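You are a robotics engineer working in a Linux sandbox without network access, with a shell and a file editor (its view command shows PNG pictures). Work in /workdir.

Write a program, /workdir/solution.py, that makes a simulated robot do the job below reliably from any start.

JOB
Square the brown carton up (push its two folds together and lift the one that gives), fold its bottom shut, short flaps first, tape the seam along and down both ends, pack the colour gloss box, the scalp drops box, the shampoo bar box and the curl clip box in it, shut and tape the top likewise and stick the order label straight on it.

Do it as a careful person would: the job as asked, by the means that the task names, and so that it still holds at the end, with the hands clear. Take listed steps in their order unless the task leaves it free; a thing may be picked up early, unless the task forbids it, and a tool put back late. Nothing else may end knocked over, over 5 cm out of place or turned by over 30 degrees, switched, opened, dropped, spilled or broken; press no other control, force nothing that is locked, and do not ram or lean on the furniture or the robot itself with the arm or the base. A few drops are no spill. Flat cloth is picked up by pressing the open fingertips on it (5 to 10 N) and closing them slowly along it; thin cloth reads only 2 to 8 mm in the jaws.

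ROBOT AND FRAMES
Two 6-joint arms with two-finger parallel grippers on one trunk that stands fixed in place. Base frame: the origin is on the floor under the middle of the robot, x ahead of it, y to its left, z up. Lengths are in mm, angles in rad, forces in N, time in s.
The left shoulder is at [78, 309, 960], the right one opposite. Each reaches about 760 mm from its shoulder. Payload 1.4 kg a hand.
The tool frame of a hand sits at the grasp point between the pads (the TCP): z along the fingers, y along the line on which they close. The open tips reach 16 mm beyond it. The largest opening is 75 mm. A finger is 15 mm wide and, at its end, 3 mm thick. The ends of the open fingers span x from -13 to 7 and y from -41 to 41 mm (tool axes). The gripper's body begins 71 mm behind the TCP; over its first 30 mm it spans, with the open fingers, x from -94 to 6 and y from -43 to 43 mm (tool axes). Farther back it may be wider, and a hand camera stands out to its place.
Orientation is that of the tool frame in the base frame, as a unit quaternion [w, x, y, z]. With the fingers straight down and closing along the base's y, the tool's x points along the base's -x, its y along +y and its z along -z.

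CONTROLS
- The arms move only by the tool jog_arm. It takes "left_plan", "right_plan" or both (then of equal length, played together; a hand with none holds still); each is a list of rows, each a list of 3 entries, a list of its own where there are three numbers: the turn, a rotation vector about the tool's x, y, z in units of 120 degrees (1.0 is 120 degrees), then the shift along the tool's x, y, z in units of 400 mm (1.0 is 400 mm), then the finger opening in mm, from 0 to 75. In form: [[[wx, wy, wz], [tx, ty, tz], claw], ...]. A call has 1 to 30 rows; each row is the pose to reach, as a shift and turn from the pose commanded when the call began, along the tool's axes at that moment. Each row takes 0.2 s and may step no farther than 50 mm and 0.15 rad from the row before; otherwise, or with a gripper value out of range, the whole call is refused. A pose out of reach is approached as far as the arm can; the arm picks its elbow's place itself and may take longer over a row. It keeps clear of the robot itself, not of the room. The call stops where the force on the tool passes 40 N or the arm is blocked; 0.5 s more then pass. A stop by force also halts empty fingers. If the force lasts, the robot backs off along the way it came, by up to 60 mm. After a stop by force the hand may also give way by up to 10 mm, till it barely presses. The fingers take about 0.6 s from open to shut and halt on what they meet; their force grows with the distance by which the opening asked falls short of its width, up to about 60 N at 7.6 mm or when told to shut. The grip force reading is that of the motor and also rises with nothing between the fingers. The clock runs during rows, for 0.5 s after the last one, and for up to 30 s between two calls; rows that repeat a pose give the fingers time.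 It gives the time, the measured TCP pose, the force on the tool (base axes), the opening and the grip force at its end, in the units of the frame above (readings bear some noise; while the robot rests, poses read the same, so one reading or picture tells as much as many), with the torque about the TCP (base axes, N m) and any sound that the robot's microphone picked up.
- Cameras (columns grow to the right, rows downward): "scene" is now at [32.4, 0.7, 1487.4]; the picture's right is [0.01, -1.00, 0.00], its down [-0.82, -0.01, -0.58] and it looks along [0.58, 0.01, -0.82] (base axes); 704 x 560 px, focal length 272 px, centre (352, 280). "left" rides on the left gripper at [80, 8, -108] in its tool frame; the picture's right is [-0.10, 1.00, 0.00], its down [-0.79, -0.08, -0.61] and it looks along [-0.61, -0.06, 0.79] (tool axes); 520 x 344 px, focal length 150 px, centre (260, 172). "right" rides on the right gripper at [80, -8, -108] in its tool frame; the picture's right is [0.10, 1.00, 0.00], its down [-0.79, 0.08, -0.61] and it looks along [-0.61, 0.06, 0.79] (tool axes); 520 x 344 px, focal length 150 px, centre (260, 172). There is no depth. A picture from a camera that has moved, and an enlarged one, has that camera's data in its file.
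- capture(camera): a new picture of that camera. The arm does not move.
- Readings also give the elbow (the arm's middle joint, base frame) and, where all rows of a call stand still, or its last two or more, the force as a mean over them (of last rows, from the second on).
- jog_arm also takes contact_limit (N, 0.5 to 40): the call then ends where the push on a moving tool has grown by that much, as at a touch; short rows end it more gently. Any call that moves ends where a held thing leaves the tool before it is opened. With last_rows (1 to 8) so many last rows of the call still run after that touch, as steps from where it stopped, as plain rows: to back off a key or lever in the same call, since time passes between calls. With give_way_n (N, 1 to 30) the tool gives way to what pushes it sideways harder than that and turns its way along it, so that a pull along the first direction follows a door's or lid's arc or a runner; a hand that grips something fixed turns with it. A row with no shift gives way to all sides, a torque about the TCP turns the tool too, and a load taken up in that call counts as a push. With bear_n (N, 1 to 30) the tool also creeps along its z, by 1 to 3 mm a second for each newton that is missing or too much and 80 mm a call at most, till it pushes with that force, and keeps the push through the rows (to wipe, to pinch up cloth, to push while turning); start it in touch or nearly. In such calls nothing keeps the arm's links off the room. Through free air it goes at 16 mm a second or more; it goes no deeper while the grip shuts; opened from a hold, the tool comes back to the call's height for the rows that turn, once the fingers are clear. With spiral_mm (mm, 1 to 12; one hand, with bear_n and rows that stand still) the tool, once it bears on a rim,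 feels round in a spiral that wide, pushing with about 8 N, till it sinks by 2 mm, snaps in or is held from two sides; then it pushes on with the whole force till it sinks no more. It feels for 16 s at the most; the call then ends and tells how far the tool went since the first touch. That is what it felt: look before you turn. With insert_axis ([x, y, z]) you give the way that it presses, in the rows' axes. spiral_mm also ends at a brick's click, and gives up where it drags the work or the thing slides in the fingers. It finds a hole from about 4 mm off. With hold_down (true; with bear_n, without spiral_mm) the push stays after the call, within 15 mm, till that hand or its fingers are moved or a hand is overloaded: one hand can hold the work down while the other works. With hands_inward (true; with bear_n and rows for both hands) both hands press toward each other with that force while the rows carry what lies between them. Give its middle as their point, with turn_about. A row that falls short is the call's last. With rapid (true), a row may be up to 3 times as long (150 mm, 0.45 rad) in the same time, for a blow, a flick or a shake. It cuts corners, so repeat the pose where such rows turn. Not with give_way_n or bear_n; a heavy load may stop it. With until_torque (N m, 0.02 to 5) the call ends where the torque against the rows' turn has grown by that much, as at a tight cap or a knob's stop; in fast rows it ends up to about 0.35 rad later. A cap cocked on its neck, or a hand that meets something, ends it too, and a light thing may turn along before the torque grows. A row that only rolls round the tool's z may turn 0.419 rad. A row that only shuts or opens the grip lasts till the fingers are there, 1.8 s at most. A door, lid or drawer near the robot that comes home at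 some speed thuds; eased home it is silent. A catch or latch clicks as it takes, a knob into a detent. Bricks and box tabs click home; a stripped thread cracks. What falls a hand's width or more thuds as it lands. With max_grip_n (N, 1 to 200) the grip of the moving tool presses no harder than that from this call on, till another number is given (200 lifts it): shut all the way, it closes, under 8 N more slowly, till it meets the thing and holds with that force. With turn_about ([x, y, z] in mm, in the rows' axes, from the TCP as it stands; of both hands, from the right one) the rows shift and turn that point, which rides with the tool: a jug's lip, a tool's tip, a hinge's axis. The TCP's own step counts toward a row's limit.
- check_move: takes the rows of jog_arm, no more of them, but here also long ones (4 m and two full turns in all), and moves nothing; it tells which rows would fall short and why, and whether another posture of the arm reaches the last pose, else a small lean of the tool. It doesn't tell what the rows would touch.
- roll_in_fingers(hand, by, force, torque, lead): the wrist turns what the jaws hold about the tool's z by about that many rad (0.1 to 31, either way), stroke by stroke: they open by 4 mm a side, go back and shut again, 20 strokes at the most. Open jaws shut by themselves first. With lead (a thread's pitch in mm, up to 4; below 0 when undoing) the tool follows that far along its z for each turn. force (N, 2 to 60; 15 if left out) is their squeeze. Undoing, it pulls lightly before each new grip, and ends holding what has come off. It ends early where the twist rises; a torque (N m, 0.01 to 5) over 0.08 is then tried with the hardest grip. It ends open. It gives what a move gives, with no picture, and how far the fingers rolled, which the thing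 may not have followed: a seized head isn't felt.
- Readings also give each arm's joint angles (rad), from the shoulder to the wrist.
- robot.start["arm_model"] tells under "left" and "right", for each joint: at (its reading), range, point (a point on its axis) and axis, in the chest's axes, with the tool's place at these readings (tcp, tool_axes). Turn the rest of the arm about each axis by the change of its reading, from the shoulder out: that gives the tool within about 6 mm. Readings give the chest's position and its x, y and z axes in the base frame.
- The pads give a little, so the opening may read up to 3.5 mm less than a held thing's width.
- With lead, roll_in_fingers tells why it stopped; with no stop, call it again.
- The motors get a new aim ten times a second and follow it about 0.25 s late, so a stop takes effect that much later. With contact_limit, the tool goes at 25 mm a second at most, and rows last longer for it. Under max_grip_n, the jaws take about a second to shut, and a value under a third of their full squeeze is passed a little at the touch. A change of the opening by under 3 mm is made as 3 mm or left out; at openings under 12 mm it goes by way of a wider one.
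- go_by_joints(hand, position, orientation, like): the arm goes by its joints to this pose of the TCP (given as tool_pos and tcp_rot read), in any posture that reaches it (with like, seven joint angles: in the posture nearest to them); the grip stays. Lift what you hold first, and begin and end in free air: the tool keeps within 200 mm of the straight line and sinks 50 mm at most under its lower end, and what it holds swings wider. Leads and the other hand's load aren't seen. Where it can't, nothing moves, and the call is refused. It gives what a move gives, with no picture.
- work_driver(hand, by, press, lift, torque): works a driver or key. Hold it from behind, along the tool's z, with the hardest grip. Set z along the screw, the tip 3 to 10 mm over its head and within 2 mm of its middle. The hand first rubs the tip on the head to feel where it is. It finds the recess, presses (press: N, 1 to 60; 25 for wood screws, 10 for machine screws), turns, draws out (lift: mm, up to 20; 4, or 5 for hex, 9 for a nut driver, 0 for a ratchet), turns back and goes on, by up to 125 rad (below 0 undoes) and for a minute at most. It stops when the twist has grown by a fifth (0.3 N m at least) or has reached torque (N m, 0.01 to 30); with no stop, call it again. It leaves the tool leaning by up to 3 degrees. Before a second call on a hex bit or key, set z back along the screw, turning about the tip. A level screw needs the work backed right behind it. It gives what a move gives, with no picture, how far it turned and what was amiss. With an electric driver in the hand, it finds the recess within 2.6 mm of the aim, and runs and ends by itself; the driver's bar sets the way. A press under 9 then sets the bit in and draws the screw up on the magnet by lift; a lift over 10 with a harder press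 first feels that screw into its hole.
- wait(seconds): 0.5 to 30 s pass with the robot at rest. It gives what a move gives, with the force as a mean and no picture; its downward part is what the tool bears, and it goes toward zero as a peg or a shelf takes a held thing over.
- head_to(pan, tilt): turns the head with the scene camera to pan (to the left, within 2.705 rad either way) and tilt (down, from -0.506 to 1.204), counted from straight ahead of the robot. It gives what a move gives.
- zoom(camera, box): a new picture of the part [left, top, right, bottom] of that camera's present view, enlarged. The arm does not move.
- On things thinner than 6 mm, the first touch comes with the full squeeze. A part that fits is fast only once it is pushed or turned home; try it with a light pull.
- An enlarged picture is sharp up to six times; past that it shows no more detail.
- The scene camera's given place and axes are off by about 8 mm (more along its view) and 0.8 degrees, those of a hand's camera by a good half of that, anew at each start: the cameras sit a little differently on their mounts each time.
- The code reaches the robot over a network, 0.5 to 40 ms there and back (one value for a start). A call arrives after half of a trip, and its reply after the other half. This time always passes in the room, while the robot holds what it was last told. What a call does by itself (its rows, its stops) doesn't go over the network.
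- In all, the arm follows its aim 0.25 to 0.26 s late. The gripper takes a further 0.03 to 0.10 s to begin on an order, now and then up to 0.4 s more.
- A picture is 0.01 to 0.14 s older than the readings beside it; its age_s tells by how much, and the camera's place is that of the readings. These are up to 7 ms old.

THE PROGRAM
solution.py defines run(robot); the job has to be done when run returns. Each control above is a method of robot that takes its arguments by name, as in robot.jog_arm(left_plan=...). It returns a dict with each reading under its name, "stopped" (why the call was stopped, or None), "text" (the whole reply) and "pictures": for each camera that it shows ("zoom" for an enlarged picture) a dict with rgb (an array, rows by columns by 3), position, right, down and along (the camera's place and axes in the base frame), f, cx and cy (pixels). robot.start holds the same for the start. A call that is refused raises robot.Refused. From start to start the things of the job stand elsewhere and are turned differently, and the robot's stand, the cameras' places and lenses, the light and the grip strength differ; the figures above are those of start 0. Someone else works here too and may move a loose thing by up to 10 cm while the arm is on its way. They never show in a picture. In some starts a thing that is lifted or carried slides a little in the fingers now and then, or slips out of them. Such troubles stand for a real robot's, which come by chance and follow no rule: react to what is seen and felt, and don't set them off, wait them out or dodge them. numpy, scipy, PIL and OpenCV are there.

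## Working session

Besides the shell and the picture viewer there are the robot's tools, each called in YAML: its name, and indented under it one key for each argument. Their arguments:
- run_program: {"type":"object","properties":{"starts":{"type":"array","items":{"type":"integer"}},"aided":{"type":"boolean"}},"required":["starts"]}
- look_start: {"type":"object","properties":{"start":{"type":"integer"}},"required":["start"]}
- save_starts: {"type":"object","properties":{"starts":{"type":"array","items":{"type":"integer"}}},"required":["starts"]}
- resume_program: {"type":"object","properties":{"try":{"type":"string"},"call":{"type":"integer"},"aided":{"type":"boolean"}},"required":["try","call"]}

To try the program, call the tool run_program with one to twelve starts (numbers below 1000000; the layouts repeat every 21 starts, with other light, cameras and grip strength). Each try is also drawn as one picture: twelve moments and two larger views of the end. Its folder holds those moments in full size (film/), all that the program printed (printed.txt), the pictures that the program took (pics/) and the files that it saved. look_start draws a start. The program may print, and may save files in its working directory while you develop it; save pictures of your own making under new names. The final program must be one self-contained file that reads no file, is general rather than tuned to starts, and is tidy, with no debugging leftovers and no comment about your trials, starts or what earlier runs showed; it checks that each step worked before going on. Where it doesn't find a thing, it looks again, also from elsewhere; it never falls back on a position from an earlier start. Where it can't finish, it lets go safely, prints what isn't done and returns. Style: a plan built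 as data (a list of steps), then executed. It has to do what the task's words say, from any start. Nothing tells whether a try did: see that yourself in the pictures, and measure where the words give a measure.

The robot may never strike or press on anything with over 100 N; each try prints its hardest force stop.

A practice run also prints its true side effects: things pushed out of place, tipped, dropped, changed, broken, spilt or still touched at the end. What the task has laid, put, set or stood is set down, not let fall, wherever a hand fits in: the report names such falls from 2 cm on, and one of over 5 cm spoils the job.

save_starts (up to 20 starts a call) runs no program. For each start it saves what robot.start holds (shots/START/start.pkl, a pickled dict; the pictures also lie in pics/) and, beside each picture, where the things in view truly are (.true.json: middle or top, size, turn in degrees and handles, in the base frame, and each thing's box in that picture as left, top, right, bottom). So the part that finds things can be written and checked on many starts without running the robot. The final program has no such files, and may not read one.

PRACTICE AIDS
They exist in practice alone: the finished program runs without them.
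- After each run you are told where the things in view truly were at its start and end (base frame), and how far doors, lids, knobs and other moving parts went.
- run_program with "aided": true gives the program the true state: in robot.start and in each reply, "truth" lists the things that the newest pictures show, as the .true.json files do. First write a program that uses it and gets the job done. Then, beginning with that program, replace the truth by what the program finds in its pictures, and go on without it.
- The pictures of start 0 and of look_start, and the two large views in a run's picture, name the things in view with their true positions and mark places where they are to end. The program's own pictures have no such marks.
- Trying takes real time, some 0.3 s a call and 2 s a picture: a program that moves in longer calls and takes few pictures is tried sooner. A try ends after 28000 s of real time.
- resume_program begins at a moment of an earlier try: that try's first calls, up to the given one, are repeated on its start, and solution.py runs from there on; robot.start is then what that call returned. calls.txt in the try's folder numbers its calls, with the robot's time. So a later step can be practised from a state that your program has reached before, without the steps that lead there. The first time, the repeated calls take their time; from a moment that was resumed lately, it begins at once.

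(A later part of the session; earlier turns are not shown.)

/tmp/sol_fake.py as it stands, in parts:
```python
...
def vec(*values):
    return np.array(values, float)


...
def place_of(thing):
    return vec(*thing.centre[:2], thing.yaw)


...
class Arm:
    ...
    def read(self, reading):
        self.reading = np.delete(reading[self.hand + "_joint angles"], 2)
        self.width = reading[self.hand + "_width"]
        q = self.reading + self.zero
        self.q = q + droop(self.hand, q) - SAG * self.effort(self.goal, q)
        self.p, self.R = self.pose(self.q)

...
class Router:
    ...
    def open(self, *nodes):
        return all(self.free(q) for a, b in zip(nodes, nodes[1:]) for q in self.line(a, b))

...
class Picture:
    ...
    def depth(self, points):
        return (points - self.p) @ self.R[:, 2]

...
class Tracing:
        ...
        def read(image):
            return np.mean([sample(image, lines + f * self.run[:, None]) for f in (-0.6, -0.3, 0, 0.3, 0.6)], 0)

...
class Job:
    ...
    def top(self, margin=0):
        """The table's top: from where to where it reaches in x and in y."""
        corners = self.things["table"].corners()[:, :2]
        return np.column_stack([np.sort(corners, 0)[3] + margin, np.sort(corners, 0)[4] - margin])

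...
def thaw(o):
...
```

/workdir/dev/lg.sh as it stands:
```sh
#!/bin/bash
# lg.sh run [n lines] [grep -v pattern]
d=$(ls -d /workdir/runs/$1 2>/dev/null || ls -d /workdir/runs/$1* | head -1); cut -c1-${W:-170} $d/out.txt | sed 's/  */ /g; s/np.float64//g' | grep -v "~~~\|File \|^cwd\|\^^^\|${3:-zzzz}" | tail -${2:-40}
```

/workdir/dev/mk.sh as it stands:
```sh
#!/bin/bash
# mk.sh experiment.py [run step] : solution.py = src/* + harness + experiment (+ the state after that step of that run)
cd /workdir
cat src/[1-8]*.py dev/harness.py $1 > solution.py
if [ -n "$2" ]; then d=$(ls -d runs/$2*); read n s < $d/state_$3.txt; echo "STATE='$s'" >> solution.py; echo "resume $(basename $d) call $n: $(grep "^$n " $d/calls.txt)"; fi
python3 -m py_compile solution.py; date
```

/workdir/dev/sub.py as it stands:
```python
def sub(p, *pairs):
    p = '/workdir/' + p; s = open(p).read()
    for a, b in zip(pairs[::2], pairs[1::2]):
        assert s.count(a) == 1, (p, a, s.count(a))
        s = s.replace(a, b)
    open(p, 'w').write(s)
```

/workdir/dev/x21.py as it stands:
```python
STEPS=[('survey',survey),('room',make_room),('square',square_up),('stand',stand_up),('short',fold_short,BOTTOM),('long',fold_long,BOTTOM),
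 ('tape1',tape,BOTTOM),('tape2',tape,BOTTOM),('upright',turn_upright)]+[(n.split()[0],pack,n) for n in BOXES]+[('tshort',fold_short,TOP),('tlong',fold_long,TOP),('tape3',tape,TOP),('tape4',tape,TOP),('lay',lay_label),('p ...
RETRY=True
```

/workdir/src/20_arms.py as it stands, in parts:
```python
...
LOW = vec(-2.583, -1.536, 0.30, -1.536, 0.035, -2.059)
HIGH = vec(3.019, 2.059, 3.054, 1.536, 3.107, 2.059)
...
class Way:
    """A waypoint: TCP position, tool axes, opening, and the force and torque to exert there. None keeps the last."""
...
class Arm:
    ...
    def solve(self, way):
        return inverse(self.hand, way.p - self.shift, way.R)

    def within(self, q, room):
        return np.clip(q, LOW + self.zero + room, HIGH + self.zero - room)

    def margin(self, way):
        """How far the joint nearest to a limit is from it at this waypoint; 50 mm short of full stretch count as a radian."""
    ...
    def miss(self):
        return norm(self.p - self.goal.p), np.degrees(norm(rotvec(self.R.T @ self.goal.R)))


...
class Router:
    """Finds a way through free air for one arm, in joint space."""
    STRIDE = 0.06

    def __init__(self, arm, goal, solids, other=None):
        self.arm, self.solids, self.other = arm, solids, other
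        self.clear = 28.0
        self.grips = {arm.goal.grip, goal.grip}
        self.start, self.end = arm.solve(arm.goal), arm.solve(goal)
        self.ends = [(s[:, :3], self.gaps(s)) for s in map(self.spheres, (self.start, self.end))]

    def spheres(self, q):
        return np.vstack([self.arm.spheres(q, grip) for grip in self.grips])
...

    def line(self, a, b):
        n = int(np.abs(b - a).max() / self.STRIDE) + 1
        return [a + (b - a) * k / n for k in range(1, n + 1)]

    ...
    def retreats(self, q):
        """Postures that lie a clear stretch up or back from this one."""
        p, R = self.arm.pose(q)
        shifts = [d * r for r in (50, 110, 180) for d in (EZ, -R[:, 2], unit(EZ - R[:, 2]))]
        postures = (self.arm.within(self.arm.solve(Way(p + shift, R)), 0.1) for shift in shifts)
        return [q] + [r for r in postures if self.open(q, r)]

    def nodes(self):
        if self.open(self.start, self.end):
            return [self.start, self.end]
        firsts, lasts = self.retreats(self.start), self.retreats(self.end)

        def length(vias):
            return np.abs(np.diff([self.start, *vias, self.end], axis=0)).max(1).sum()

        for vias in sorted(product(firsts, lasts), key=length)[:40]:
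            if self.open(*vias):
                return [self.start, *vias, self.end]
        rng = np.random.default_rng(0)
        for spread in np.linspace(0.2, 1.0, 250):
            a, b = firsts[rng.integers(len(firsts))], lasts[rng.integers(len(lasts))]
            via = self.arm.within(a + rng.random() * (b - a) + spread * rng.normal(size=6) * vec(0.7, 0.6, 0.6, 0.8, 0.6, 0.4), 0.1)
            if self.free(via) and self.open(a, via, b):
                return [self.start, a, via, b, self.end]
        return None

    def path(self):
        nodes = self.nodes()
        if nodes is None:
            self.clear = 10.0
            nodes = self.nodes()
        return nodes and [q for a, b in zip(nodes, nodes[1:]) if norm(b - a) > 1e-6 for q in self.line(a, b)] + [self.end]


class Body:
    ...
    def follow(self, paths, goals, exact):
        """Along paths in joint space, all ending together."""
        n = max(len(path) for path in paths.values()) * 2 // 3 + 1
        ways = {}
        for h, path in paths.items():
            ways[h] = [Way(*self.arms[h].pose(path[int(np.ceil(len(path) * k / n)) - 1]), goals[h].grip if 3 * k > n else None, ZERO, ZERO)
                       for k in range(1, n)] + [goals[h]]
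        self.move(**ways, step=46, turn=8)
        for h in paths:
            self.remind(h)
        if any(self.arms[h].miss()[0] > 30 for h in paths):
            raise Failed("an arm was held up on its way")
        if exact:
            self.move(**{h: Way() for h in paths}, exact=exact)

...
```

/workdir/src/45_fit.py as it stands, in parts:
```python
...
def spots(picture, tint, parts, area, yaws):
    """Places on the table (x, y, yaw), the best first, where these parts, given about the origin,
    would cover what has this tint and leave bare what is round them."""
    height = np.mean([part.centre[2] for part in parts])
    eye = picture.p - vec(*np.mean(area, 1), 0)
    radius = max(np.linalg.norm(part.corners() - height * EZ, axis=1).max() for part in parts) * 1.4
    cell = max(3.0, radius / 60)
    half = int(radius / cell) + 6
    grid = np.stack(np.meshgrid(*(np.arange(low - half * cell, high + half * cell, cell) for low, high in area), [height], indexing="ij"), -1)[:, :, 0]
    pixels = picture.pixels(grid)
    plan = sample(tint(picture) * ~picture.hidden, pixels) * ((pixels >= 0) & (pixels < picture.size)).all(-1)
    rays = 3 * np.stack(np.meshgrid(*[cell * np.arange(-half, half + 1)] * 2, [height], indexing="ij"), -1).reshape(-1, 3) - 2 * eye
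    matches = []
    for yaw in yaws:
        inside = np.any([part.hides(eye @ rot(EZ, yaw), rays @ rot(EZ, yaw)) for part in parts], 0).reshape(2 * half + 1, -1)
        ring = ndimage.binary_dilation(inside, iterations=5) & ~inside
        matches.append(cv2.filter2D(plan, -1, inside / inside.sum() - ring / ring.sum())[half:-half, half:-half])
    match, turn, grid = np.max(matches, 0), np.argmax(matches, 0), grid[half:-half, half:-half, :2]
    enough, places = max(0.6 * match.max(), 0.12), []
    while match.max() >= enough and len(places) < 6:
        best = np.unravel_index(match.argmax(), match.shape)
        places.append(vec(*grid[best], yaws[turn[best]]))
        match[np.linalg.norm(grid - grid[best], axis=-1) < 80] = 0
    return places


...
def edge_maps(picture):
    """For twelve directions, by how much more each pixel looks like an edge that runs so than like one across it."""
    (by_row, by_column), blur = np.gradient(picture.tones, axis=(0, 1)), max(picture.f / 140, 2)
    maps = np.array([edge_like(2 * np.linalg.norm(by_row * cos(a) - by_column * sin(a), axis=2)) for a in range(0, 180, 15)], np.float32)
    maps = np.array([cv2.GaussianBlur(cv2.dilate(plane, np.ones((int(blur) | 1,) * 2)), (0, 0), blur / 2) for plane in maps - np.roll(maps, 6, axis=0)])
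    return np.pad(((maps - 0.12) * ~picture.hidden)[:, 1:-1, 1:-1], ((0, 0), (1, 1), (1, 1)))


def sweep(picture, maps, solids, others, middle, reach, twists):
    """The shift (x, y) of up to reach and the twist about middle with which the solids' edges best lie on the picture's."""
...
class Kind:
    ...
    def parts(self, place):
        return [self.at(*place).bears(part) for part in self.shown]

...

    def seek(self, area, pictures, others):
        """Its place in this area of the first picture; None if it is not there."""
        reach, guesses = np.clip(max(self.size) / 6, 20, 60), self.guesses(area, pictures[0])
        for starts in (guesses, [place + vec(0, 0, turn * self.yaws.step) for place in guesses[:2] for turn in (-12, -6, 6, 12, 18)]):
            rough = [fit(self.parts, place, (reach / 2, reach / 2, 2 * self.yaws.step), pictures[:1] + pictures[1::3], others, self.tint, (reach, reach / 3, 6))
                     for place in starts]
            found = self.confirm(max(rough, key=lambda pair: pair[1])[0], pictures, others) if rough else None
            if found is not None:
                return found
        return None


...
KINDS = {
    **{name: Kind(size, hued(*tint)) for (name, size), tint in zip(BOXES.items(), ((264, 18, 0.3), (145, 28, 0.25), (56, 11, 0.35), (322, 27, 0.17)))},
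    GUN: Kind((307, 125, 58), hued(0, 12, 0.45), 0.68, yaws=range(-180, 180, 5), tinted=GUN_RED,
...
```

```bash
cd /workdir; for k in 23 27; do echo "--- $k"; W=190 dev/lg.sh 089_start$k 3000 | awk '/== tshort/{f=1} /== tlong/{f=0} f' | grep "trace\|TRUE\|^fold\|STOP\|TEXT\|MISHAP" | sed 's/trace //; s/\. / /g; s/\.\]/]/g; s/ e=//g; s/a=//g; s/lag=//' | awk '/^ [0-9]+ f=/{ if ($1>=5) printf "%s |", $0; next} {print ""; print}' | cut -c1-1100 | grep -v '^$'; done
```

```text
--- 23
 TRUE #1048 [ 419.9 -145.3 790 ] psi=-75.8 ang=88.5 up=[0 0] n=3
fold {'left': (('front', 1), (50.0)), 'right': (('left', 1), (30.0))}
 TRUE #1058 [ 420.7 -146 790 ] psi=-75.6 ang=89.1 lt=63 lb=90 rt=92 fb=90 bb=90 up=[ 0 -0] n=11
 5 f=1.0 0 l -2[-1 0 -1] r 110[ 0 -6 4] | 6 f=1.0 0 l -2[-3 -3 0] r 110[ 1 -6 4] | 7 f=1.0 4 l 7[-5 0 -3] r 110[ 1 -6 4] | 8 f=1.2 7 l 16[-9 -1 -7] r 110[ 1 -6 4] | 8 f=1.4 5 l 16[-7 -1 -7] r 110[ 1 -6 4] | 9 f=1.6 8 l 25[-13 -4 -10] r 110[ 2 -6 5] | 9 f=1.9 8 l 25[-12 -4 -8] r 110[ 2 -6 5] | 9 f=2.3 7 l 25[-11 -3 -8] r 110[ 1 -6 4] | 9 f=2.6 -10 l 25[ 7 9 -4] r 110[19 -7 4] | 10 f=2.1 -10 l 34[ -4 6 -22] r 110[20 -7 4] | 11 f=1.7 -11 l 43[-12 5 -28] r 110[20 -7 4] | 12 f=1.3 -11 l 52[-18 3 -27] r 110[20 -7 4] | 13 f=0.8 -12 l 61[-23 3 -25] r 110[20 -7 4] | 14 f=0.5 -10 l 70[-28 -6 -21] r 110[20 -7 4] | 15 f=0.5 -14 l 79[-33 -11 -21] r 110[20 -7 4] | 16 f=0.5 -26 l 88[-37 -9 -27] r 110[20 -7 4] | 17 f=0.5 -24 l 90[-37 -10 -24] r 110[20 -7 4] | 18 f=0.5 -24 l 90[-37 -10 -24] r 110[20 -7 4] |
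 TRUE #1094 [ 466.9 -140.8 789.9] psi=-82.5 ang=89.1 up=[0.1 0 ] n=2
 TRUE #1105 [ 425.7 -146 790 ] psi=-71.8 ang=89.1 rt=92 lt=63 lb=90 bb=90 up=[0 0] n=11
fold {'left': (('front', 1), (50.0)), 'right': (('left', 1), (30.0))}
 TRUE #1116 [ 425.7 -146 790 ] psi=-71.7 ang=89.1 lt=63 lb=90 rt=92 fb=90 bb=90 up=[ 0 -0] n=11
 5 f=1.0 0 l -0[ 1 2 -2] r 110[ 1 -7 4] | 6 f=1.0 0 l -0[-3 -0 -1] r 110[-0 -7 3] | 7 f=1.0 5 l 9[-5 -2 0] r 110[-0 -6 3] | 8 f=1.2 7 l 18[-8 -4 -4] r 110[-0 -6 3] | 8 f=1.5 7 l 18[-7 -3 -1] r 110[-0 -6 3] | 8 f=1.8 4 l 18[-4 -4 -2] r 110[-0 -7 3] | 9 f=1.9 8 l 27[-12 -5 -8] r 110[-0 -7 3] | 9 f=2.3 8 l 27[-12 -5 -7] r 110[-0 -7 3] | 9 f=2.6 -0 l 27[-3 1 -4] r 110[-0 -7 3] | 10 f=2.6 -12 l 36[ 8 9 -5] r 110[ 9 -7 3] | 11 f=2.1 -9 l 45[ 7 8 -4] r 110[ 8 -8 3] | 12 f=1.7 -6 l 54[ 5 7 -2] r 110[ 8 -8 3] | 13 f=1.5 -1 l 63[3 6 1] r 110[ 8 -7 3] | 14 f=1.5 -1 l 72[ 1 3 -1] r 110[ 8 -7 3] | 15 f=1.4 3 l 81[-4 -0 2] r 110[ 8 -7 3] | 16 f=1.5 0 l 90[-4 -1 0] r 110[ 8 -7 3] | 17 f=1.5 0 l 90[-4 -1 0] r 110[ 8 -7 3] | 18 f=1.5 0 l 90[-4 -1 0] r 110[ 8 -7 3] |
 TRUE #1152 [ 442.7 -142.3 789.9] psi=-78.0 ang=88.6 up=[0.1 0 ] n=2
fold {'left': (('front', 1), 0.0), 'right': (('back', 1), 0.0)}
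 TRUE #1161 [ 443 -142.5 790 ] psi=-77.7 ang=89.1 ft=52 fb=90 rt=92 lt=88 lb=90 up=[0 0] n=11
 5 f=1.3 0 l 0[-1 -0 -1] r 46[ 0 -0 -1] | 6 f=1.3 5 l 0[-1 -0 -0] r 55[3 0 3] | 7 f=1.5 0 l 0[-1 -0 -0] r 64[-0 -1 0] | 8 f=1.5 -10 l 0[-1 -1 0] r 73[ -4 -2 -10] | 9 f=1.1 -6 l 0[-2 -0 -1] r 82[-3 -2 -6] | 10 f=0.9 -2 l 0[-2 -0 -2] r 90[-3 -1 -2] | 11 f=0.8 5 l 0[-1 0 0] r 90[-1 -1 5] |
 TRUE #1187 [ 440.8 -143.9 789.9] psi=-77.1 ang=90.1 up=[0.1 0 ] n=2
--- 27
 TRUE #903 [ 430.6 -149.3 790 ] psi=-71.4 ang=87.3 up=[ 0 -0] n=3
fold {'left': (('front', 1), (50.0)), 'right': (('left', 1), (30.0))}
 TRUE #914 [ 431.5 -152 790 ] psi=-73.6 ang=87.4 lt=63 lb=90 fb=90 rt=92 bb=90 up=[ 0 -0] n=11
 5 f=1.0 0 l 0[-0 0 -1] r 110[ 3 -11 7] | 6 f=1.0 0 l 0[-4 -0 -2] r 110[ 4 -11 8] | 7 f=1.0 3 l 9[-4 -0 -3] r 110[ 3 -10 7] | 8 f=1.1 7 l 18[-8 -3 -2] r 110[ 3 -11 7] | 8 f=1.4 5 l 18[-6 -3 -4] r 110[ 3 -11 7] | 9 f=1.6 8 l 27[-12 -6 -9] r 110[ 4 -11 7] | 9 f=2.0 -4 l 27[ 1 4 -5] r 110[ 17 -10 7] | 10 f=1.8 -7 l 36[ -8 1 -22] r 110[ 19 -10 7] | 11 f=1.5 -9 l 45[-15 -3 -27] r 110[ 20 -11 7] | 12 f=1.2 -12 l 54[-22 0 -30] r 110[ 19 -10 7] | 13 f=0.7 -9 l 63[-28 -9 -25] r 110[ 19 -10 7] | 14 f=0.5 -7 l 72[-33 -15 -19] r 110[ 19 -10 7] | 15 f=0.5 -8 l 81[-36 -21 -15] r 110[ 19 -10 7] | 16 f=0.5 -8 l 90[-35 -25 -8] r 110[ 19 -10 7] | 17 f=0.5 -6 l 90[-35 -26 -6] r 110[ 20 -10 8] |
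 TRUE #948 [ 483.9 -137.3 789.9] psi=-77.1 ang=87.2 up=[0.1 0 ] n=2
 TRUE #959 [ 436.8 -150.4 790 ] psi=-74.4 ang=87.4 lt=83 rt=92 lb=90 fb=90 bb=90 up=[-0.1 0 ] n=11
fold {'left': (('front', 1), (50.0)), 'right': (('left', 1), (30.0))}
 TRUE #968 [ 436.9 -150.5 790 ] psi=-74.5 ang=87.4 lt=83 lb=90 rt=92 fb=90 bb=90 up=[-0 -0] n=11
 5 f=1.0 0 l 0[ 2 -0 1] r 110[ -3 -11 4] | 6 f=1.0 0 l 0[-0 -1 0] r 110[ -3 -11 4] | 7 f=1.0 4 l 9[-4 -1 -1] r 110[ -3 -11 4] | 8 f=1.1 7 l 18[-8 -3 -5] r 110[ -3 -11 4] | 8 f=1.4 5 l 18[-7 -4 -6] r 110[ -3 -11 4] | 9 f=1.6 7 l 27[-13 -7 -12] r 110[ -3 -11 4] | 9 f=1.9 8 l 27[-11 -9 -6] r 110[ -3 -11 4] | 9 f=2.3 -13 l 27[ 5 11 -13] r 110[ 19 -14 6] | 10 f=1.7 -17 l 36[ -4 11 -31] r 110[ 20 -14 6] | 11 f=1.1 -14 l 45[ -9 6 -27] r 110[ 20 -14 6] |
 TEXT 986 left hand out of reach, approached as far as the arm can: row 1 (row 1: the arm would meet the other arm; short by 6.0 mm and 0.017 rad)
 TEXT 987 left hand out of reach, approached as far as the arm can: row 1 (row 1: the arm would meet the other arm; short by 9.0 mm and 0.035 rad)
 TEXT 987 right hand out of reach, approached as far as the arm can: row 1 (row 1: the arm would meet the other arm; short by 33.0 mm and 0.105 rad)
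 TEXT 988 left hand out of reach, approached as far as the arm can: row 1 (row 1: the arm would meet the other arm; short by 10.0 mm and 0.017 rad)
 TEXT 988 right hand out of reach, approached as far as the arm can: row 1 (row 1: the arm would meet the other arm; short by 35.0 mm and 0.105 rad)
 TEXT 989 right hand out of reach, approached as far as the arm can: row 1 (row 1: the arm would meet the other arm; short by 29.0 mm and 0.087 rad)
 TEXT 990 right hand out of reach, approached as far as the arm can: row 2 (row 2: the arm would meet the other arm; short by 17.0 mm and 0.052 rad)
 STOP 991 stopped in row 3 (right hand): the force on the tool passed its limit at 40 N (the readings are from after the stop); the commanded pose is now the measured one
MISHAP tlong a hand has run into something or lost its hold # 991
 TRUE #1010 [ 474.6 -144.8 789.9] psi=-82.6 ang=87.5 up=[0.1 0 ] n=2
 TRUE #1021 [ 439.7 -147.7 790 ] psi=-74.2 ang=87.4 lt=87 rt=92 lb=90 bb=90 fb=90 up=[-0 0] n=11
fold {'left': (('front', 1), (50.0)), 'right': (('left', 1), (30.0))}
 TRUE #1032 [ 439.8 -147.8 790 ] psi=-74.3 ang=87.4 lt=87 lb=90 rt=92 fb=90 bb=90 up=[-0 0] n=11
 5 f=1.0 0 l 0[-2 -1 0] r 110[-3 -9 7] | 6 f=1.0 0 l 0[-3 -1 0] r 110[-4 -8 6] | 7 f=1.0 5 l 9[-5 -3 2] r 110[-3 -8 6] | 8 f=1.2 7 l 18[-7 -3 -1] r 110[-3 -7 6] | 8 f=1.5 6 l 18[-6 -3 -1] r 110[-3 -7 6] | 8 f=1.8 5 l 18[-6 -2 -1] r 110[-3 -8 7] | 9 f=2.0 -4 l 27[ 0 3 -7] r 110[11 -8 6] | 10 f=1.8 -3 l 36[ -8 0 -15] r 110[13 -8 6] | 11 f=1.7 -7 l 45[-16 -4 -26] r 110[13 -8 6] | 12 f=1.4 -10 l 54[-23 -6 -30] r 110[13 -8 6] | 13 f=1.0 -9 l 63[-30 -11 -26] r 110[13 -8 6] | 14 f=0.6 -8 l 72[-34 -18 -20] r 110[13 -8 6] | 15 f=0.5 -8 l 81[-37 -24 -14] r 110[13 -8 7] | 16 f=0.5 -7 l 90[-37 -27 -7] r 110[13 -8 7] | 17 f=0.5 -7 l 90[-37 -27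 -7] r 110[13 -8 7] |
 TRUE #1066 [ 484.2 -138.9 789.9] psi=-72.7 ang=87.4 up=[0.1 0 ] n=2
 TRUE #1077 [ 442 -150.4 790 ] psi=-76.7 ang=87.4 lt=87 rt=92 lb=90 ft=3 fb=90 up=[-0 -0] n=11
fold {'left': (('front', 1), (50.0)), 'right': (('left', 1), (30.0))}
 TRUE #1087 [ 442.1 -150.4 790 ] psi=-76.8 ang=87.4 ft=3 lt=87 lb=90 rt=92 fb=90 bb=90 up=[-0 -0] n=11
 5 f=1.0 0 l 3[ 1 1 -2] r 110[-3 -8 5] | 6 f=1.0 0 l 3[-2 -0 -1] r 110[-3 -8 5] | 7 f=1.0 4 l 12[-3 -4 4] r 110[-3 -8 5] | 8 f=1.2 6 l 21[-5 -4 1] r 110[-3 -8 5] | 9 f=1.4 9 l 30[-13 -6 -6] r 110[-3 -8 5] | 9 f=1.8 9 l 30[-12 -7 -5] r 110[-3 -7 5] | 9 f=2.1 4 l 30[-8 -4 -7] r 110[-3 -7 5] | 10 f=2.3 -0 l 39[-5 -4 -8] r 110[-3 -7 5] | 11 f=2.3 -1 l 48[-6 -5 -8] r 110[-3 -8 6] | 12 f=2.2 -3 l 57[ -9 -6 -10] r 110[-3 -8 6] | 13 f=2.1 -1 l 66[-13 -9 -8] r 110[-2 -8 6] | 14 f=2.1 0 l 75[-17 -12 -5] r 110[-2 -8 6] | 15 f=2.1 -3 l 84[-14 -13 -5] r 110[-2 -8 6] | 16 f=2.0 -0 l 90[-14 -12 -0] r 110[-3 -7 6] | 17 f=2.0 -1 l 90[-13 -12 -1] r 110[-3 -7 6] |
 TRUE #1121 [ 441.1 -147.7 789.9] psi=-75.2 ang=87.1 up=[0.1 0 ] n=2
fold {'left': (('front', 1), 0.0), 'right': (('back', 1), 0.0)}
 TRUE #1131 [ 442 -150.4 790 ] psi=-76.7 ang=87.4 ft=52 fb=90 rt=92 lt=89 lb=90 up=[-0 -0] n=11
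 5 f=2.0 -21 l 0[ 2 5 -1] r 45[-18 -2 -7] | 6 f=1.2 -19 l 0[7 6 0] r 54[-15 -3 -7] | 7 f=0.5 -7 l 0[4 1 1] r 63[-11 -2 -0] | 8 f=0.5 -5 l 0[3 0 1] r 72[-10 -2 -1] | 9 f=0.5 -3 l 0[ 1 -1 1] r 81[-10 -2 -2] | 10 f=0.5 1 l 0[ 2 2 -0] r 90[-9 -1 1] | 11 f=0.5 1 l 0[ 1 1 -0] r 90[-9 -2 1] | 12 f=0.6 0 l 0[ 1 1 -0] r 90[-9 -2 1] |
 TRUE #1158 [ 451.7 -146.5 789.9] psi=-79.7 ang=87.0 up=[0.1 0 ] n=2
```

```bash
cd /workdir && W=220 dev/lg.sh 089_start26 3000 | awk '/== tshort/{f=1} /== tlong/{f=0} f' | grep -v "^aim" | head -14; python3 - <<'E'
import json,numpy as np
for l in open('/workdir/runs/089_start26/truth.jsonl'):
    d=json.loads(l)
    if 896<=d['n']<=915: print(d['n'],np.round(d['read']['left_joint angles'],2),np.round(d['read']['right_joint angles'],2))
E
sed -n 899,912p runs/089_start26/calls.txt; cat dev/fake.py | head -70
```

```text
== tshort done #896 t=1709.5 cpu=18.9
 seen #900 [ 426.9 -145.6 789.8] psi=-72.1 ang=87.3 fb=90 rb=90 rt=89 bb=90 lb=90 lt=61 s=[0.57, 0.58, 0.58, 0.58, 0.58] moved=[-0.1 0.1] 0.0
 TRUE #900 [ 435.9 -146.7 790. ] psi=-70.2 ang=87.3 up=[ 0. -0.] n=3
fold {'left': (('front', 1), (50.0)), 'right': (('left', 1), (30.0))}
 !! reach left 0.01
 STOP 903 stopped in row 30 (left hand): the arm was blocked; the commanded pose is now the measured one
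MISHAP tlong a hand has run into something or lost its hold # 903
 !! reach left -0.01
 !! reach left 0.01
 STOP 907 stopped in row 30 (left hand): the arm was blocked; the commanded pose is now the measured one
 seen #914 [ 426.8 -145.5 789.8] psi=-72.2 ang=87.4 fb=90 rb=90 rt=89 bb=90 lb=90 lt=61 s=[0.57, 0.58, 0.57, 0.58, 0.58] moved=[-0.1 0.1] -0.1
 TRUE #914 [ 436. -146.7 790. ] psi=-70.2 ang=87.4 up=[ 0. -0.] n=3
fold {'left': (('front', 1), (50.0)), 'right': (('left', 1), (30.0))}
 seen #924 [ 426. -144.5 789.8] psi=-72.4 ang=88.1 fb=90 rb=90 rt=89 bb=90 lb=90 lt=61 s=[0.5, 0.28] moved=[-0.7 1. ] -0.2
896 [-1.14  0.18  0.    1.55  1.36  1.58 -0.16] [-1.16  0.17  0.    1.52  1.36  1.58 -0.16]
900 [-1.14  0.18  0.    1.54  1.36  1.58 -0.17] [-1.16  0.19  0.    1.55  1.36  1.58 -0.16]
914 [-1.14  0.18  0.    1.55  1.36  1.58 -0.17] [-1.16  0.19  0.    1.54  1.36  1.58 -0.16]
899 1721.5 s go_by_joints
900 1721.6 s zoom
901 1758.2 s jog_arm
902 1764.8 s jog_arm
903 1771.8 s jog_arm
904 1772.8 s go_by_joints
905 1773.5 s go_by_joints
906 1774.9 s jog_arm
907 1782.0 s jog_arm
908 1784.3 s jog_arm
909 1785.0 s go_by_joints
910 1785.8 s go_by_joints
911 1786.5 s jog_arm
912 1787.3 s go_by_joints
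"""Dry run of solution.py on a perfect robot from the surveyed layouts: fake.py K [last step]"""
import sys, pickle, os, json, types, numpy as np
k = sys.argv[1]; os.makedirs(f'/tmp/fake/{k}', exist_ok=True); os.chdir(f'/tmp/fake/{k}')
if os.path.exists('out.txt'): os.remove('out.txt')
M = types.ModuleType('solution'); sys.modules['solution'] = M; G = M.__dict__
exec(compile(open('/tmp/sol_fake.py').read(), 'solution.py', 'exec'), G)
class Fake:
    class Refused(Exception): pass
    start = {}; t = 0
    def reply(s):
        out = dict(t=round(s.t, 1), stopped=None, text='')
        for h, a in s.job.body.arms.items():
            q = a.solve(a.goal); q = np.clip(q - a.zero - M.droop(h, q) + M.SAG * a.effort(a.goal, q), M.LOW, M.HIGH)
            out.update({h + '_joint angles': np.insert(q, 2, 0), h + '_width': s.width(h, a), h + '_force': [0, 0, 0]})
        return out
    def width(s, h, a):
        if a.goal.grip: a.had = None; return a.goal.grip
        if getattr(a, 'had', None): return a.had
        if a.width > 15:
            for n, t in s.job.things.items():
                if n in M.BOXES and np.linalg.norm(t.centre - a.goal.p) < 55: a.had = t.size[0]; return a.had
                if n == M.GUN and np.linalg.norm(t.centre - a.goal.p) < 90: a.had = 21.8; return 21.8
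            if np.linalg.norm(s.job.carton.flap('back', -1).centre - a.goal.p) < 60: a.had = 3; return 3
        return 0.0
    def jog_arm(s, **k): s.t += 0.5 + 0.2 * len(k.get('left_plan') or k.get('right_plan')); return s.reply()
    def wait(s, seconds): s.t += seconds; return s.reply()
    def go_by_joints(s, **k): s.t += 0.7; return s.reply()
f = Fake()
_thaw = M.thaw
def thaw(o):
    x = _thaw(o)
    if isinstance(x, M.Job):
        f.job = x
        for a, v in dict(work_spot=None,packing_spot=None, lane=None, gun_home=None, stroked=None, taped=set()).items(): vars(x).setdefault(a, v)
        vars(x.carton).setdefault('goods', {})
    return x
M.thaw = thaw
M.Eyes.look = lambda *a, **k: None
def measure(job, *guesses, movable=tuple(M.SIDE), **k):
    c = job.carton
    for key, a in c.flaps.items():
        if key[0] in M.SHORT and 78 < a < 84: c.flaps[key] = 85
    M.clear_picture(job, c.solids(), 500, movable); return c
def find(job, name):
    M.clear_picture(job, M.kind_for(name, job.things[name]).parts(M.place_of(job.things[name])), 300); return job.things[name]
M.measure, M.find = measure, find
M.seen_from = lambda job, hand, name, thing: thing
M.label_on_carton = lambda job, near, sure: near
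M.check_feeder = lambda job: None
M.shows_tape = lambda *a: True
M.reseat = M.peek = M.see = lambda *a, **k: None
M.Arm.learn = lambda *a: None
for name in ('wall_taped', 'label_pose'):
    if 'FAKE_' + name in G: G[name] = G['FAKE_' + name]
if len(sys.argv) > 3: M.STATE = open(f'state_{sys.argv[3]}.txt').read().split()[1]
else: M.STATE = open(f'/workdir/v/lay/{k}.txt').read().split()[1]
if len(sys.argv) > 2 and sys.argv[2] != '-': M.STEPS = M.STEPS[:[s[0] for s in M.STEPS].index(sys.argv[2]) + 1]
M.RETRY = False
M.run(f)
```

```bash
cd /workdir && sed -n 1,125p src/40_eyes.py; for k in 23 25 26 27 29 30; do W=190 dev/lg.sh 089_start$k 3000 | awk '/== upright/{f=1} /== curl/{f=0} f' | grep TRUE | grep -o "[frbl]t=[-0-9]*" | tr '\n' ' '; echo; done
```

```text
# ---------------------------------------------------------------- the cameras

@dataclass
class Picture:
    """A picture with its camera's place, its axes (right, down, along) as columns, and the pixels that the arms may hide."""
    camera: str
    rgb: np.ndarray
    p: np.ndarray
    R: np.ndarray
    f: float
    c: np.ndarray
    hidden: np.ndarray = None

    @classmethod
    def given(cls, camera, shot):
        return cls(camera, np.asarray(shot["rgb"], np.uint8), vec(*shot["position"]),
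                   frame(shot["along"], x=vec(*shot["right"])), shot["f"], vec(shot["cx"], shot["cy"]) - 0.5)

    @property
    def size(self):
        return np.array(self.rgb.shape[1::-1])

    @cached_property
    def hsv(self):
        return cv2.cvtColor(cv2.GaussianBlur(self.rgb / np.float32(255), (0, 0), 1), cv2.COLOR_RGB2HSV).transpose(2, 0, 1)

    @cached_property
    def tones(self):
        """Brightness and, magnified, two colour differences, all as ratios."""
        logs = np.log(cv2.GaussianBlur(self.rgb.astype(np.float32), (0, 0), 0.7) + 25)
        return logs @ np.float32([(0.33, 2, 0.5), (0.33, -2, 0.5), (0.33, 0, -1)])

    def depth(self, points):
        return (points - self.p) @ self.R[:, 2]

    def pixels(self, points):
        d = (points - self.p) @ self.R
        return self.c + self.f * d[..., :2] / np.maximum(d[..., 2:], 1)

    def beyond(self, pixels):
        """Points far out on the rays through these pixels."""
        return self.p + 3000 * ((pixels - self.c) / self.f @ self.R[:, :2].T + self.R[:, 2])

    def covered(self, spheres):
        """The pixels in which any of the spheres shows."""
        mask = np.zeros(self.rgb.shape[:2], np.uint8)
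        ring = np.array([heading(a) for a in range(0, 360, 30)])
        for *centre, radius in spheres:
            if self.depth(vec(*centre)) > radius + 2:
                rim = centre + radius * ring @ frame(centre - self.p, y=self.R[:, 1]).T
                cv2.fillConvexPoly(mask, np.clip(self.pixels(rim), -9999, 9999).astype(np.int32), 1)
        return mask > 0


class Eyes:
    """Takes pictures and tells where they were truly taken from."""

    def __init__(self, body):
        self.body = body
        self.whole = {camera: Picture.given(camera, shot) for camera, shot in body.robot.start["pictures"].items()}
        self.mounts = {"scene": (ZERO, np.eye(3))}
        for hand, arm in body.arms.items():
            p, R = chain(hand, arm.reading)[:2]
            self.mounts[hand] = (self.whole[hand].p - p) @ R, R.T @ self.whole[hand].R

    def placed(self, picture):
        bearer = self.body.arms.get(picture.camera, self.whole["scene"])
        offset, axes = self.mounts[picture.camera]
        return replace(picture, p=bearer.p + bearer.R @ offset, R=bearer.R @ axes)

    def correct(self, mounts, joints):
        self.mounts = mounts
        for hand, arm in self.body.arms.items():
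            arm.zero, arm.shift = joints[hand]
            arm.read(self.body.last)
            arm.goal = replace(arm.goal, p=arm.p, R=arm.R)

    def turn_head(self, pan, tilt):
        self.body.take(self.body.robot.head_to(pan=pan, tilt=tilt))
        self.whole["scene"] = Picture.given("scene", self.body.robot.capture(camera="scene")["pictures"]["scene"])

    def look(self, camera, target=None, span=None):
        """A new picture: the whole view, or one so many mm wide round the target."""
        if camera in SIDE:
            self.body.wait(0.5)
        if target is None:
            shot = self.body.robot.capture(camera=camera)["pictures"][camera]
        else:
            whole = self.placed(self.whole[camera])
            half = whole.size / 2 * np.clip(span * whole.f / max(whole.depth(target), 1) / whole.size[0], 1 / 6, 1)
            middle = np.clip(whole.pixels(target), half, whole.size - half)
            box = np.r_[middle - half, middle + half].round().astype(int).tolist()
            shot = self.body.robot.zoom(camera=camera, box=box)["pictures"]["zoom"]
        picture = self.placed(Picture.given(camera, shot))
        return replace(picture, hidden=picture.covered(self.body.spheres()))


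def sample(image, pixels):
    return cv2.remap(image, pixels.astype(np.float32), None, cv2.INTER_LINEAR, borderMode=cv2.BORDER_REPLICATE)


def landmarks(picture):
    """Marks that can be told again from elsewhere: their rays in the camera's axes, and what they look like.

    They are sought in a stereographic copy, where a wide lens does not stretch them.
    """
    scale = 2 * picture.f * (1.0 if picture.camera == "scene" else 2.2)
    rim = (np.array(list(product((0, 0.5, 1), repeat=2))) * picture.size - picture.c) / picture.f
    rim = scale * rim / (1 + np.sqrt(1 + (rim**2).sum(1, keepdims=True)))

    def rays(xy):
        s = (xy + rim.min(0)) / scale
        n = (s**2).sum(-1, keepdims=True)
        return np.concatenate([2 * s, 1 - n], -1) / (1 + n)

    grid = rays(np.stack(np.meshgrid(*map(np.arange, np.ptp(rim, axis=0))), -1))
    source = (grid[..., :2] / grid[..., 2:] * picture.f + picture.c).astype(np.float32)
    grey = cv2.remap(cv2.cvtColor(picture.rgb, cv2.COLOR_RGB2GRAY), source, None, cv2.INTER_CUBIC)
    mask = cv2.erode(cv2.remap(255 * (~picture.hidden).astype(np.uint8), source, None, cv2.INTER_NEAREST), np.ones((9, 9), np.uint8))
    marks, looks = cv2.SIFT_create(2500, contrastThreshold=0.02, enable_precise_upscale=True).detectAndCompute(grey, mask)
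    if looks is None:
        return np.empty((0, 3)), np.empty((0, 128), np.float32)
    return rays(np.array([mark.pt for mark in marks])), np.sqrt(looks / looks.sum(1, keepdims=True))
```

```bash
cd /workdir && python3 - <<'E'
import sys; sys.path.insert(0,'dev')
from sub import sub
sub('src/20_arms.py',
"miss()[0] > 30 for h in paths","miss()[0] > 45 for h in paths",
"    STRIDE = 0.06\n","    STRIDE = 0.06\n    ROOM = vec(0.15, 0.15, 0.45, 0.12, 0.25, 0.12)\n",
"self.arm.within(self.arm.solve(Way(p + shift, R)), 0.1)","self.within(self.arm.solve(Way(p + shift, R)))",
"via = self.arm.within(a + rng.random() * (b - a) + spread * rng.normal(size=6) * vec(0.7, 0.6, 0.6, 0.8, 0.6, 0.4), 0.1)",
"via = self.within(a + rng.random() * (b - a) + spread * rng.normal(size=6) * vec(0.7, 0.6, 0.6, 0.8, 0.6, 0.4))",
'''    def within(self, q, room):
        return np.clip(q, LOW + self.zero + room, HIGH + self.zero - room)

''','',
'''    def line(self, a, b):
''','''    def within(self, q):
        """Well off the joints' limits and off full stretch."""
        return np.clip(q, LOW + self.arm.zero + self.ROOM, HIGH + self.arm.zero - self.ROOM * vec(1, 1, 0.3, 1, 1, 1))

    def line(self, a, b):
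''')
sub('src/45_fit.py',
'''    def seek(self, area, pictures, others):
        """Its place in this area of the first picture; None if it is not there."""
        reach, guesses = np.clip(max(self.size) / 6, 20, 60), self.guesses(area, pictures[0])
        for starts in (guesses, [place + vec(0, 0, turn * self.yaws.step) for place in guesses[:2] for turn in (-12, -6, 6, 12, 18)]):
''','''    def leads(self, area, pictures, others):
        """Batches of places where it may be, the likeliest first: by its tint, by its edges alone, and by its tint in the other pictures."""
        first, middle = pictures[0], vec(*np.mean(area, 1), 0)
        guesses = self.guesses(area, first)
        yield guesses
        yield [place + vec(0, 0, turn * self.yaws.step) for place in guesses[:2] for turn in (-12, -6, 6, 12, 18)]
        yield [middle + sweep(first, edge_maps(first), self.parts(middle), others, middle, int(np.ptp(area, axis=1).mean() / 2), self.yaws)]
        yield from (self.guesses(area, picture) for picture in pictures[1::2])

    def seek(self, area, pictures, others):
        """Its place in this area; None if it is not there."""
        reach = np.clip(max(self.size) / 6, 20, 60)
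        for starts in self.leads(area, pictures, others):
''',
"(145, 28, 0.25)","(145, 28, 0.14)",
"* ((pixels >= 0) & (pixels < picture.size)).all(-1)","* ((pixels >= 0) & (pixels < picture.size)).all(-1) * (picture.depth(grid) > 1)")
E
cat dev/sub.py; grep -n "within(" src/*.py; dev/mk.sh dev/x21.py; ls runs | grep "^08[789]" | tr '\n' ' '; time python3 dev/resurvey.py 089_start28 089_start32
```

```text
def sub(p, *pairs):
    p = '/workdir/' + p; s = open(p).read()
    for a, b in zip(pairs[::2], pairs[1::2]):
        assert s.count(a) == 1, (p, a, s.count(a))
        s = s.replace(a, b)
    open(p, 'w').write(s)
src/20_arms.py:261:    def within(self, q):
src/20_arms.py:276:        postures = (self.within(self.arm.solve(Way(p + shift, R))) for shift in shifts)
src/20_arms.py:293:            via = self.within(a + rng.random() * (b - a) + spread * rng.normal(size=6) * vec(0.7, 0.6, 0.6, 0.8, 0.6, 0.4))
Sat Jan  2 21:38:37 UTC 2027
087_start0 087_start1 087_start13 087_start2 087_start6 087_start8 088_start12 088_start13 089_start21 089_start22 089_start23 089_start24 089_start25 089_start26 089_start27 089_start28 089_start29 089_start30 089_start31 089_start32 089_start28 None [0.76, 1.08, 1.25, 0.86, 1.09, 1.1, 1.0, 1.07, 0.73] [[10.0, -5.0], [8.0, -4.0], [7.0, -6.0], [8.0, -5.0]] [ 393.5 -156.   108.3]
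089_start32 None [0.69, 1.03, 1.36, 0.92, 1.15, 1.08, 0.98, 1.17, 0.44, 0.36, 0.75] [[-6.0, 0.0], [-6.0, 1.0], [-7.0, 2.0], [-7.0, 0.0]] [ 432.1 -269.4   89.7]
real	1m43.110s
user	1m44.815s
sys	0m2.174s
```

```bash
cd /workdir && cut -c1-200 /tmp/fake/6/out.txt | grep -v "^aim\|^  [a-z]* #" | head -30; for k in 21 27; do W=200 dev/lg.sh 089_start$k 3000 | awk '/== survey/{f=1} /== room/{f=0} f' | grep "^spots\|^draw\|^carry\|MISHAP"; done
```

```text
cwd /tmp/fake/6 []
spots [ 425.8 -150. ] [405.8 -81.7] lane 83.34434386822062
carry colour gloss box left [ 0.  0. 19.] [0.0, 0.0, -1.0] [455.9 105.  -13.1] -> [430.8 253.3  82.8]
carry shampoo bar box left [ 0.  -8.5 13.6] [0.0, 0.53, -0.85] [556.8  92.  -43.9] -> [ 580.8  278.3 -112.4]
draw near curl clip box [540.8 -61.9 752.5] [-8.7 49.2  0. ]
draw near curl clip box [532.2 -12.6 752.5] [-8.7 49.2  0. ]
draw near curl clip box [523.5  36.6 752.5] [-8.7 49.2  0. ]
Traceback (most recent call last):
  File "solution.py", line 2779, in run
    if not g.get('RETRY'): step(job, *args)
                           ~~~~^^^^^^^^^^^^
  File "solution.py", line 1769, in make_room
    set_aside(job, name)
    ~~~~~~~~~^^^^^^^^^^^
  File "solution.py", line 1748, in set_aside
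    raise Failed(f"no way to set the {name} aside")
solution.Failed: no way to set the curl clip box aside

spots [ 476. -110.] [456. -29.2] lane 135.77081137229658
carry shampoo bar box left [ 0. 2.8 15.8] [0.0, -0.17, -0.98] [477. 20.2 3.1] -> [556. 305.8 90.7]
carry scalp drops box left [ 0. 18.7 14.3] [0.0, 0.71, -0.71] [607.4 61.4 -59.6] -> [631. 205.8 -99.4]
draw near curl clip box [650. -79.5 752.5] [-73.6 81.7 0. ]
draw near curl clip box [585.9 -2.4 752.5] [-21.9 44.9 0. ]
draw near curl clip box [573.9 34.4 752.5] [-8.7 49.2 0. ]
MISHAP room no way to set the curl clip box aside # 203
spots [ 476. -110.] [456. -29.2] lane 135.77081137229658
draw near curl clip box [566.5 80.7 752.5] [-8.7 49.2 0. ]
draw near curl clip box [562.2 122.1 752.5] [-21.9 44.9 0. ]
draw near curl clip box [546.3 157.2 752.5] [-21.9 -44.9 0. ]
MISHAP room no way to set the curl clip box aside # 247
spots [ 476. -110.] [456. -29.2] lane 135.77081137229658
draw near curl clip box [532. 119.7 752.5] [-8.7 49.2 0. ]
draw near curl clip box [528.5 159.1 752.5] [ -24.3 -137.9 0. ]
draw near curl clip box [516. 19.3 752.5] [-8.7 49.2 0. ]
MISHAP room no way to set the curl clip box aside # 292
spots [ 476. -110.] [456. -29.2] lane 135.77081137229658
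draw near curl clip box [506.8 56.8 752.5] [-8.7 49.2 0. ]
draw near curl clip box [506.9 95.5 752.5] [-50. 0. 0.]
draw near curl clip box [472. 94.9 752.5] [-33.5 -37.2 0. ]
MISHAP room no way to set the curl clip box aside # 336
spots [ 420.7 -150. ] [400.7 -86.2] lane 78.83778181992392
carry colour gloss box left [ 0. 0. 19.] [0.0, 0.0, -1.0] [451.8 109.6 -13.9] -> [425.7 248.8 82. ]
carry shampoo bar box left [ 0. -8.5 13.6] [0.0, 0.53, -0.85] [552.2 96.2 -44.3] -> [ 575.7 273.8 -112.9]
draw near curl clip box [534.8 -56.5 752.5] [-8.7 49.2 0. ]
draw near curl clip box [535.2 -13. 752.5] [-8.7 49.2 0. ]
draw near curl clip box [534.5 26.1 752.5] [-8.7 49.2 0. ]
MISHAP room no way to set the curl clip box aside # 201
spots [ 420.7 -150. ] [400.7 -86.2] lane 78.83778181992392
carry curl clip box left [ 0. -8.5 11.1] [0.0, 0.53, -0.85] [527.2 73. -34.1] -> [575.7 173.8 -83.7]
```

```bash
cd /workdir && cat dev/imp.py; cat > /tmp/dbg.py <<'E'
exec(open('/workdir/dev/data.py').read())
import base64
for k in (6,0):
    first,n,job=pickle.loads(base64.b64decode(open(f'/workdir/v/lay/{k}.txt').read().split()[1])); job=thaw(job)
    print(k,job.top(),{n:place_of(t).round().tolist() for n,t in job.things.items()},place_of(job.carton))
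E
python3 /tmp/dbg.py; sed -n 1,20p dev/data.py; cat dev/lay.py
```

```text
import sys,types
M=types.ModuleType('s'); sys.modules['s']=M; exec(compile(open('/workdir/solution.py').read(),'solution.py','exec'),M.__dict__)
6 [[ 340.8 1040.2]
 [-872.4  327.2]] {'table': [690.0, -273.0, 0.0], 'leaflet': [902.0, -259.0, -6.0], 'order label': [701.0, 75.0, -33.0], 'tape gun': [583.0, -608.0, 17.0], 'colour gloss box': [456.0, 105.0, -13.0], 'scalp drops box': [376.0, 149.0, 9.0], 'shampoo bar box': [557.0, 92.0, -44.0], 'curl clip box': [541.0, -62.0, -36.0], 'label feeder': [723.0, 61.0, -33.0]} [ 478.  -316.9   85.4]
0 [[ 395.1 1089.1]
 [-863.1  333.4]] {'table': [742.0, -265.0, 0.0], 'leaflet': [886.0, -365.0, 7.0], 'order label': [735.0, 89.0, 12.0], 'tape gun': [585.0, -540.0, 4.0], 'colour gloss box': [460.0, 215.0, 6.0], 'scalp drops box': [603.0, 58.0, -60.0], 'shampoo bar box': [472.0, 15.0, 4.0], 'curl clip box': [646.0, -85.0, 6.0], 'label feeder': [760.0, 95.0, 12.0]} [ 490.6 -277.1   95.1]
exec(open('/workdir/dev/imp.py').read())
from s import *
import json,glob,time,pickle,os,sys
from PIL import Image
def rundir(run): return f"/workdir/runs/{run}" if os.path.isdir(f"/workdir/runs/{run}") else glob.glob(f"/workdir/runs/{run}*")[0]
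def load(run):
    d=rundir(run)
    rows=[json.loads(l) for l in open(d+'/truth.jsonl')]
    fs=sorted(glob.glob(d+'/pics/*.png'),key=lambda f:int(os.path.basename(f).split('_')[0])); fs=[f for f in fs if not os.path.basename(f).startswith('000')]
    out=[]; k=len(fs)-1
    for r in rows[::-1]:
        want='zoom' if r['call']=='zoom' else r['args']['camera']
        while not fs[k].endswith(want+'.png'): k-=1
        f=fs[k]; k-=1
        j=json.load(open(f[:-4]+'.json')); j['rgb']=np.array(Image.open(f).convert('RGB'))
        out.append(dict(name=os.path.basename(f)[:-4],cam=r['args']['camera'],shot=j,read=r['read'],truth=r['truth'],n=r['n'],call=r['call']))
    return out[::-1]
class Still:
    def __init__(s,start): s.start=start
def start_of(run):
exec(open('/workdir/dev/data.py').read())
import base64
def lay(k):
    job=thaw(pickle.loads(base64.b64decode(open(f'/workdir/v/lay/{k}.txt').read().split()[1]))[2])
    for a,v in dict(work_spot=None,packing_spot=None,lane=None,gun_home=None,taped=set()).items(): vars(job).setdefault(a,v)
    vars(job.carton).setdefault('goods',{}); return job
def hull(s): return cv2.convexHull(s.corners()[:,:2].astype(np.float32))[:,0]
def plan_view(job,extra=(),title='',k=0.5):
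    W,H=int(1400*k),int(800*k); im=np.full((H,W,3),255,np.uint8)
    def px(xy): return np.column_stack([(600-xy[:,1])*k,(950-xy[:,0])*k]).astype(np.int32)
    col={'colour gloss box':(130,60,200),'scalp drops box':(0,150,60),'shampoo bar box':(220,200,0),'curl clip box':(240,100,180),GUN:(220,0,0),'table':(150,110,70)}
    for n,t in job.things.items():
        for s in map(t.bears,KINDS[n].bulk): cv2.polylines(im,[px(hull(s))],True,col.get(n,(0,0,0)),1,cv2.LINE_AA)
    for s in job.carton.solids(): cv2.polylines(im,[px(hull(s))],True,(200,130,40),1,cv2.LINE_AA)
    for s in extra: cv2.polylines(im,[px(hull(s))],True,(0,120,255),1,cv2.LINE_AA)
    for x in (300,400,500,600): cv2.line(im,(0,int((950-x)*k)),(8,int((950-x)*k)),(0,0,0))
    cv2.line(im,(int(600*k),H-20),(int(600*k),H),(0,0,0)); cv2.putText(im,title,(10,25),0,0.8,(0,0,0),2)
    return im
def fk(k,step):
    return thaw(pickle.loads(base64.b64decode(open(f'/tmp/fake/{k}/state_{step}.txt').read().split()[1]))[2])
if __name__=='__main__':
    sheet([plan_view(lay(k),title=str(k)) for k in range(21)],4,w=500)
    for k in range(21):
        j=lay(k); (n,f),(r,l)=j.top(); print(k,'edge',round(n),'left',round(l),'carton',place_of(j.carton).round(),'gun',place_of(j.things[GUN]).round(),'label',place_of(j.things[LABEL]).round(),'leaf',place_of(j.things['leaflet']).round())
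```

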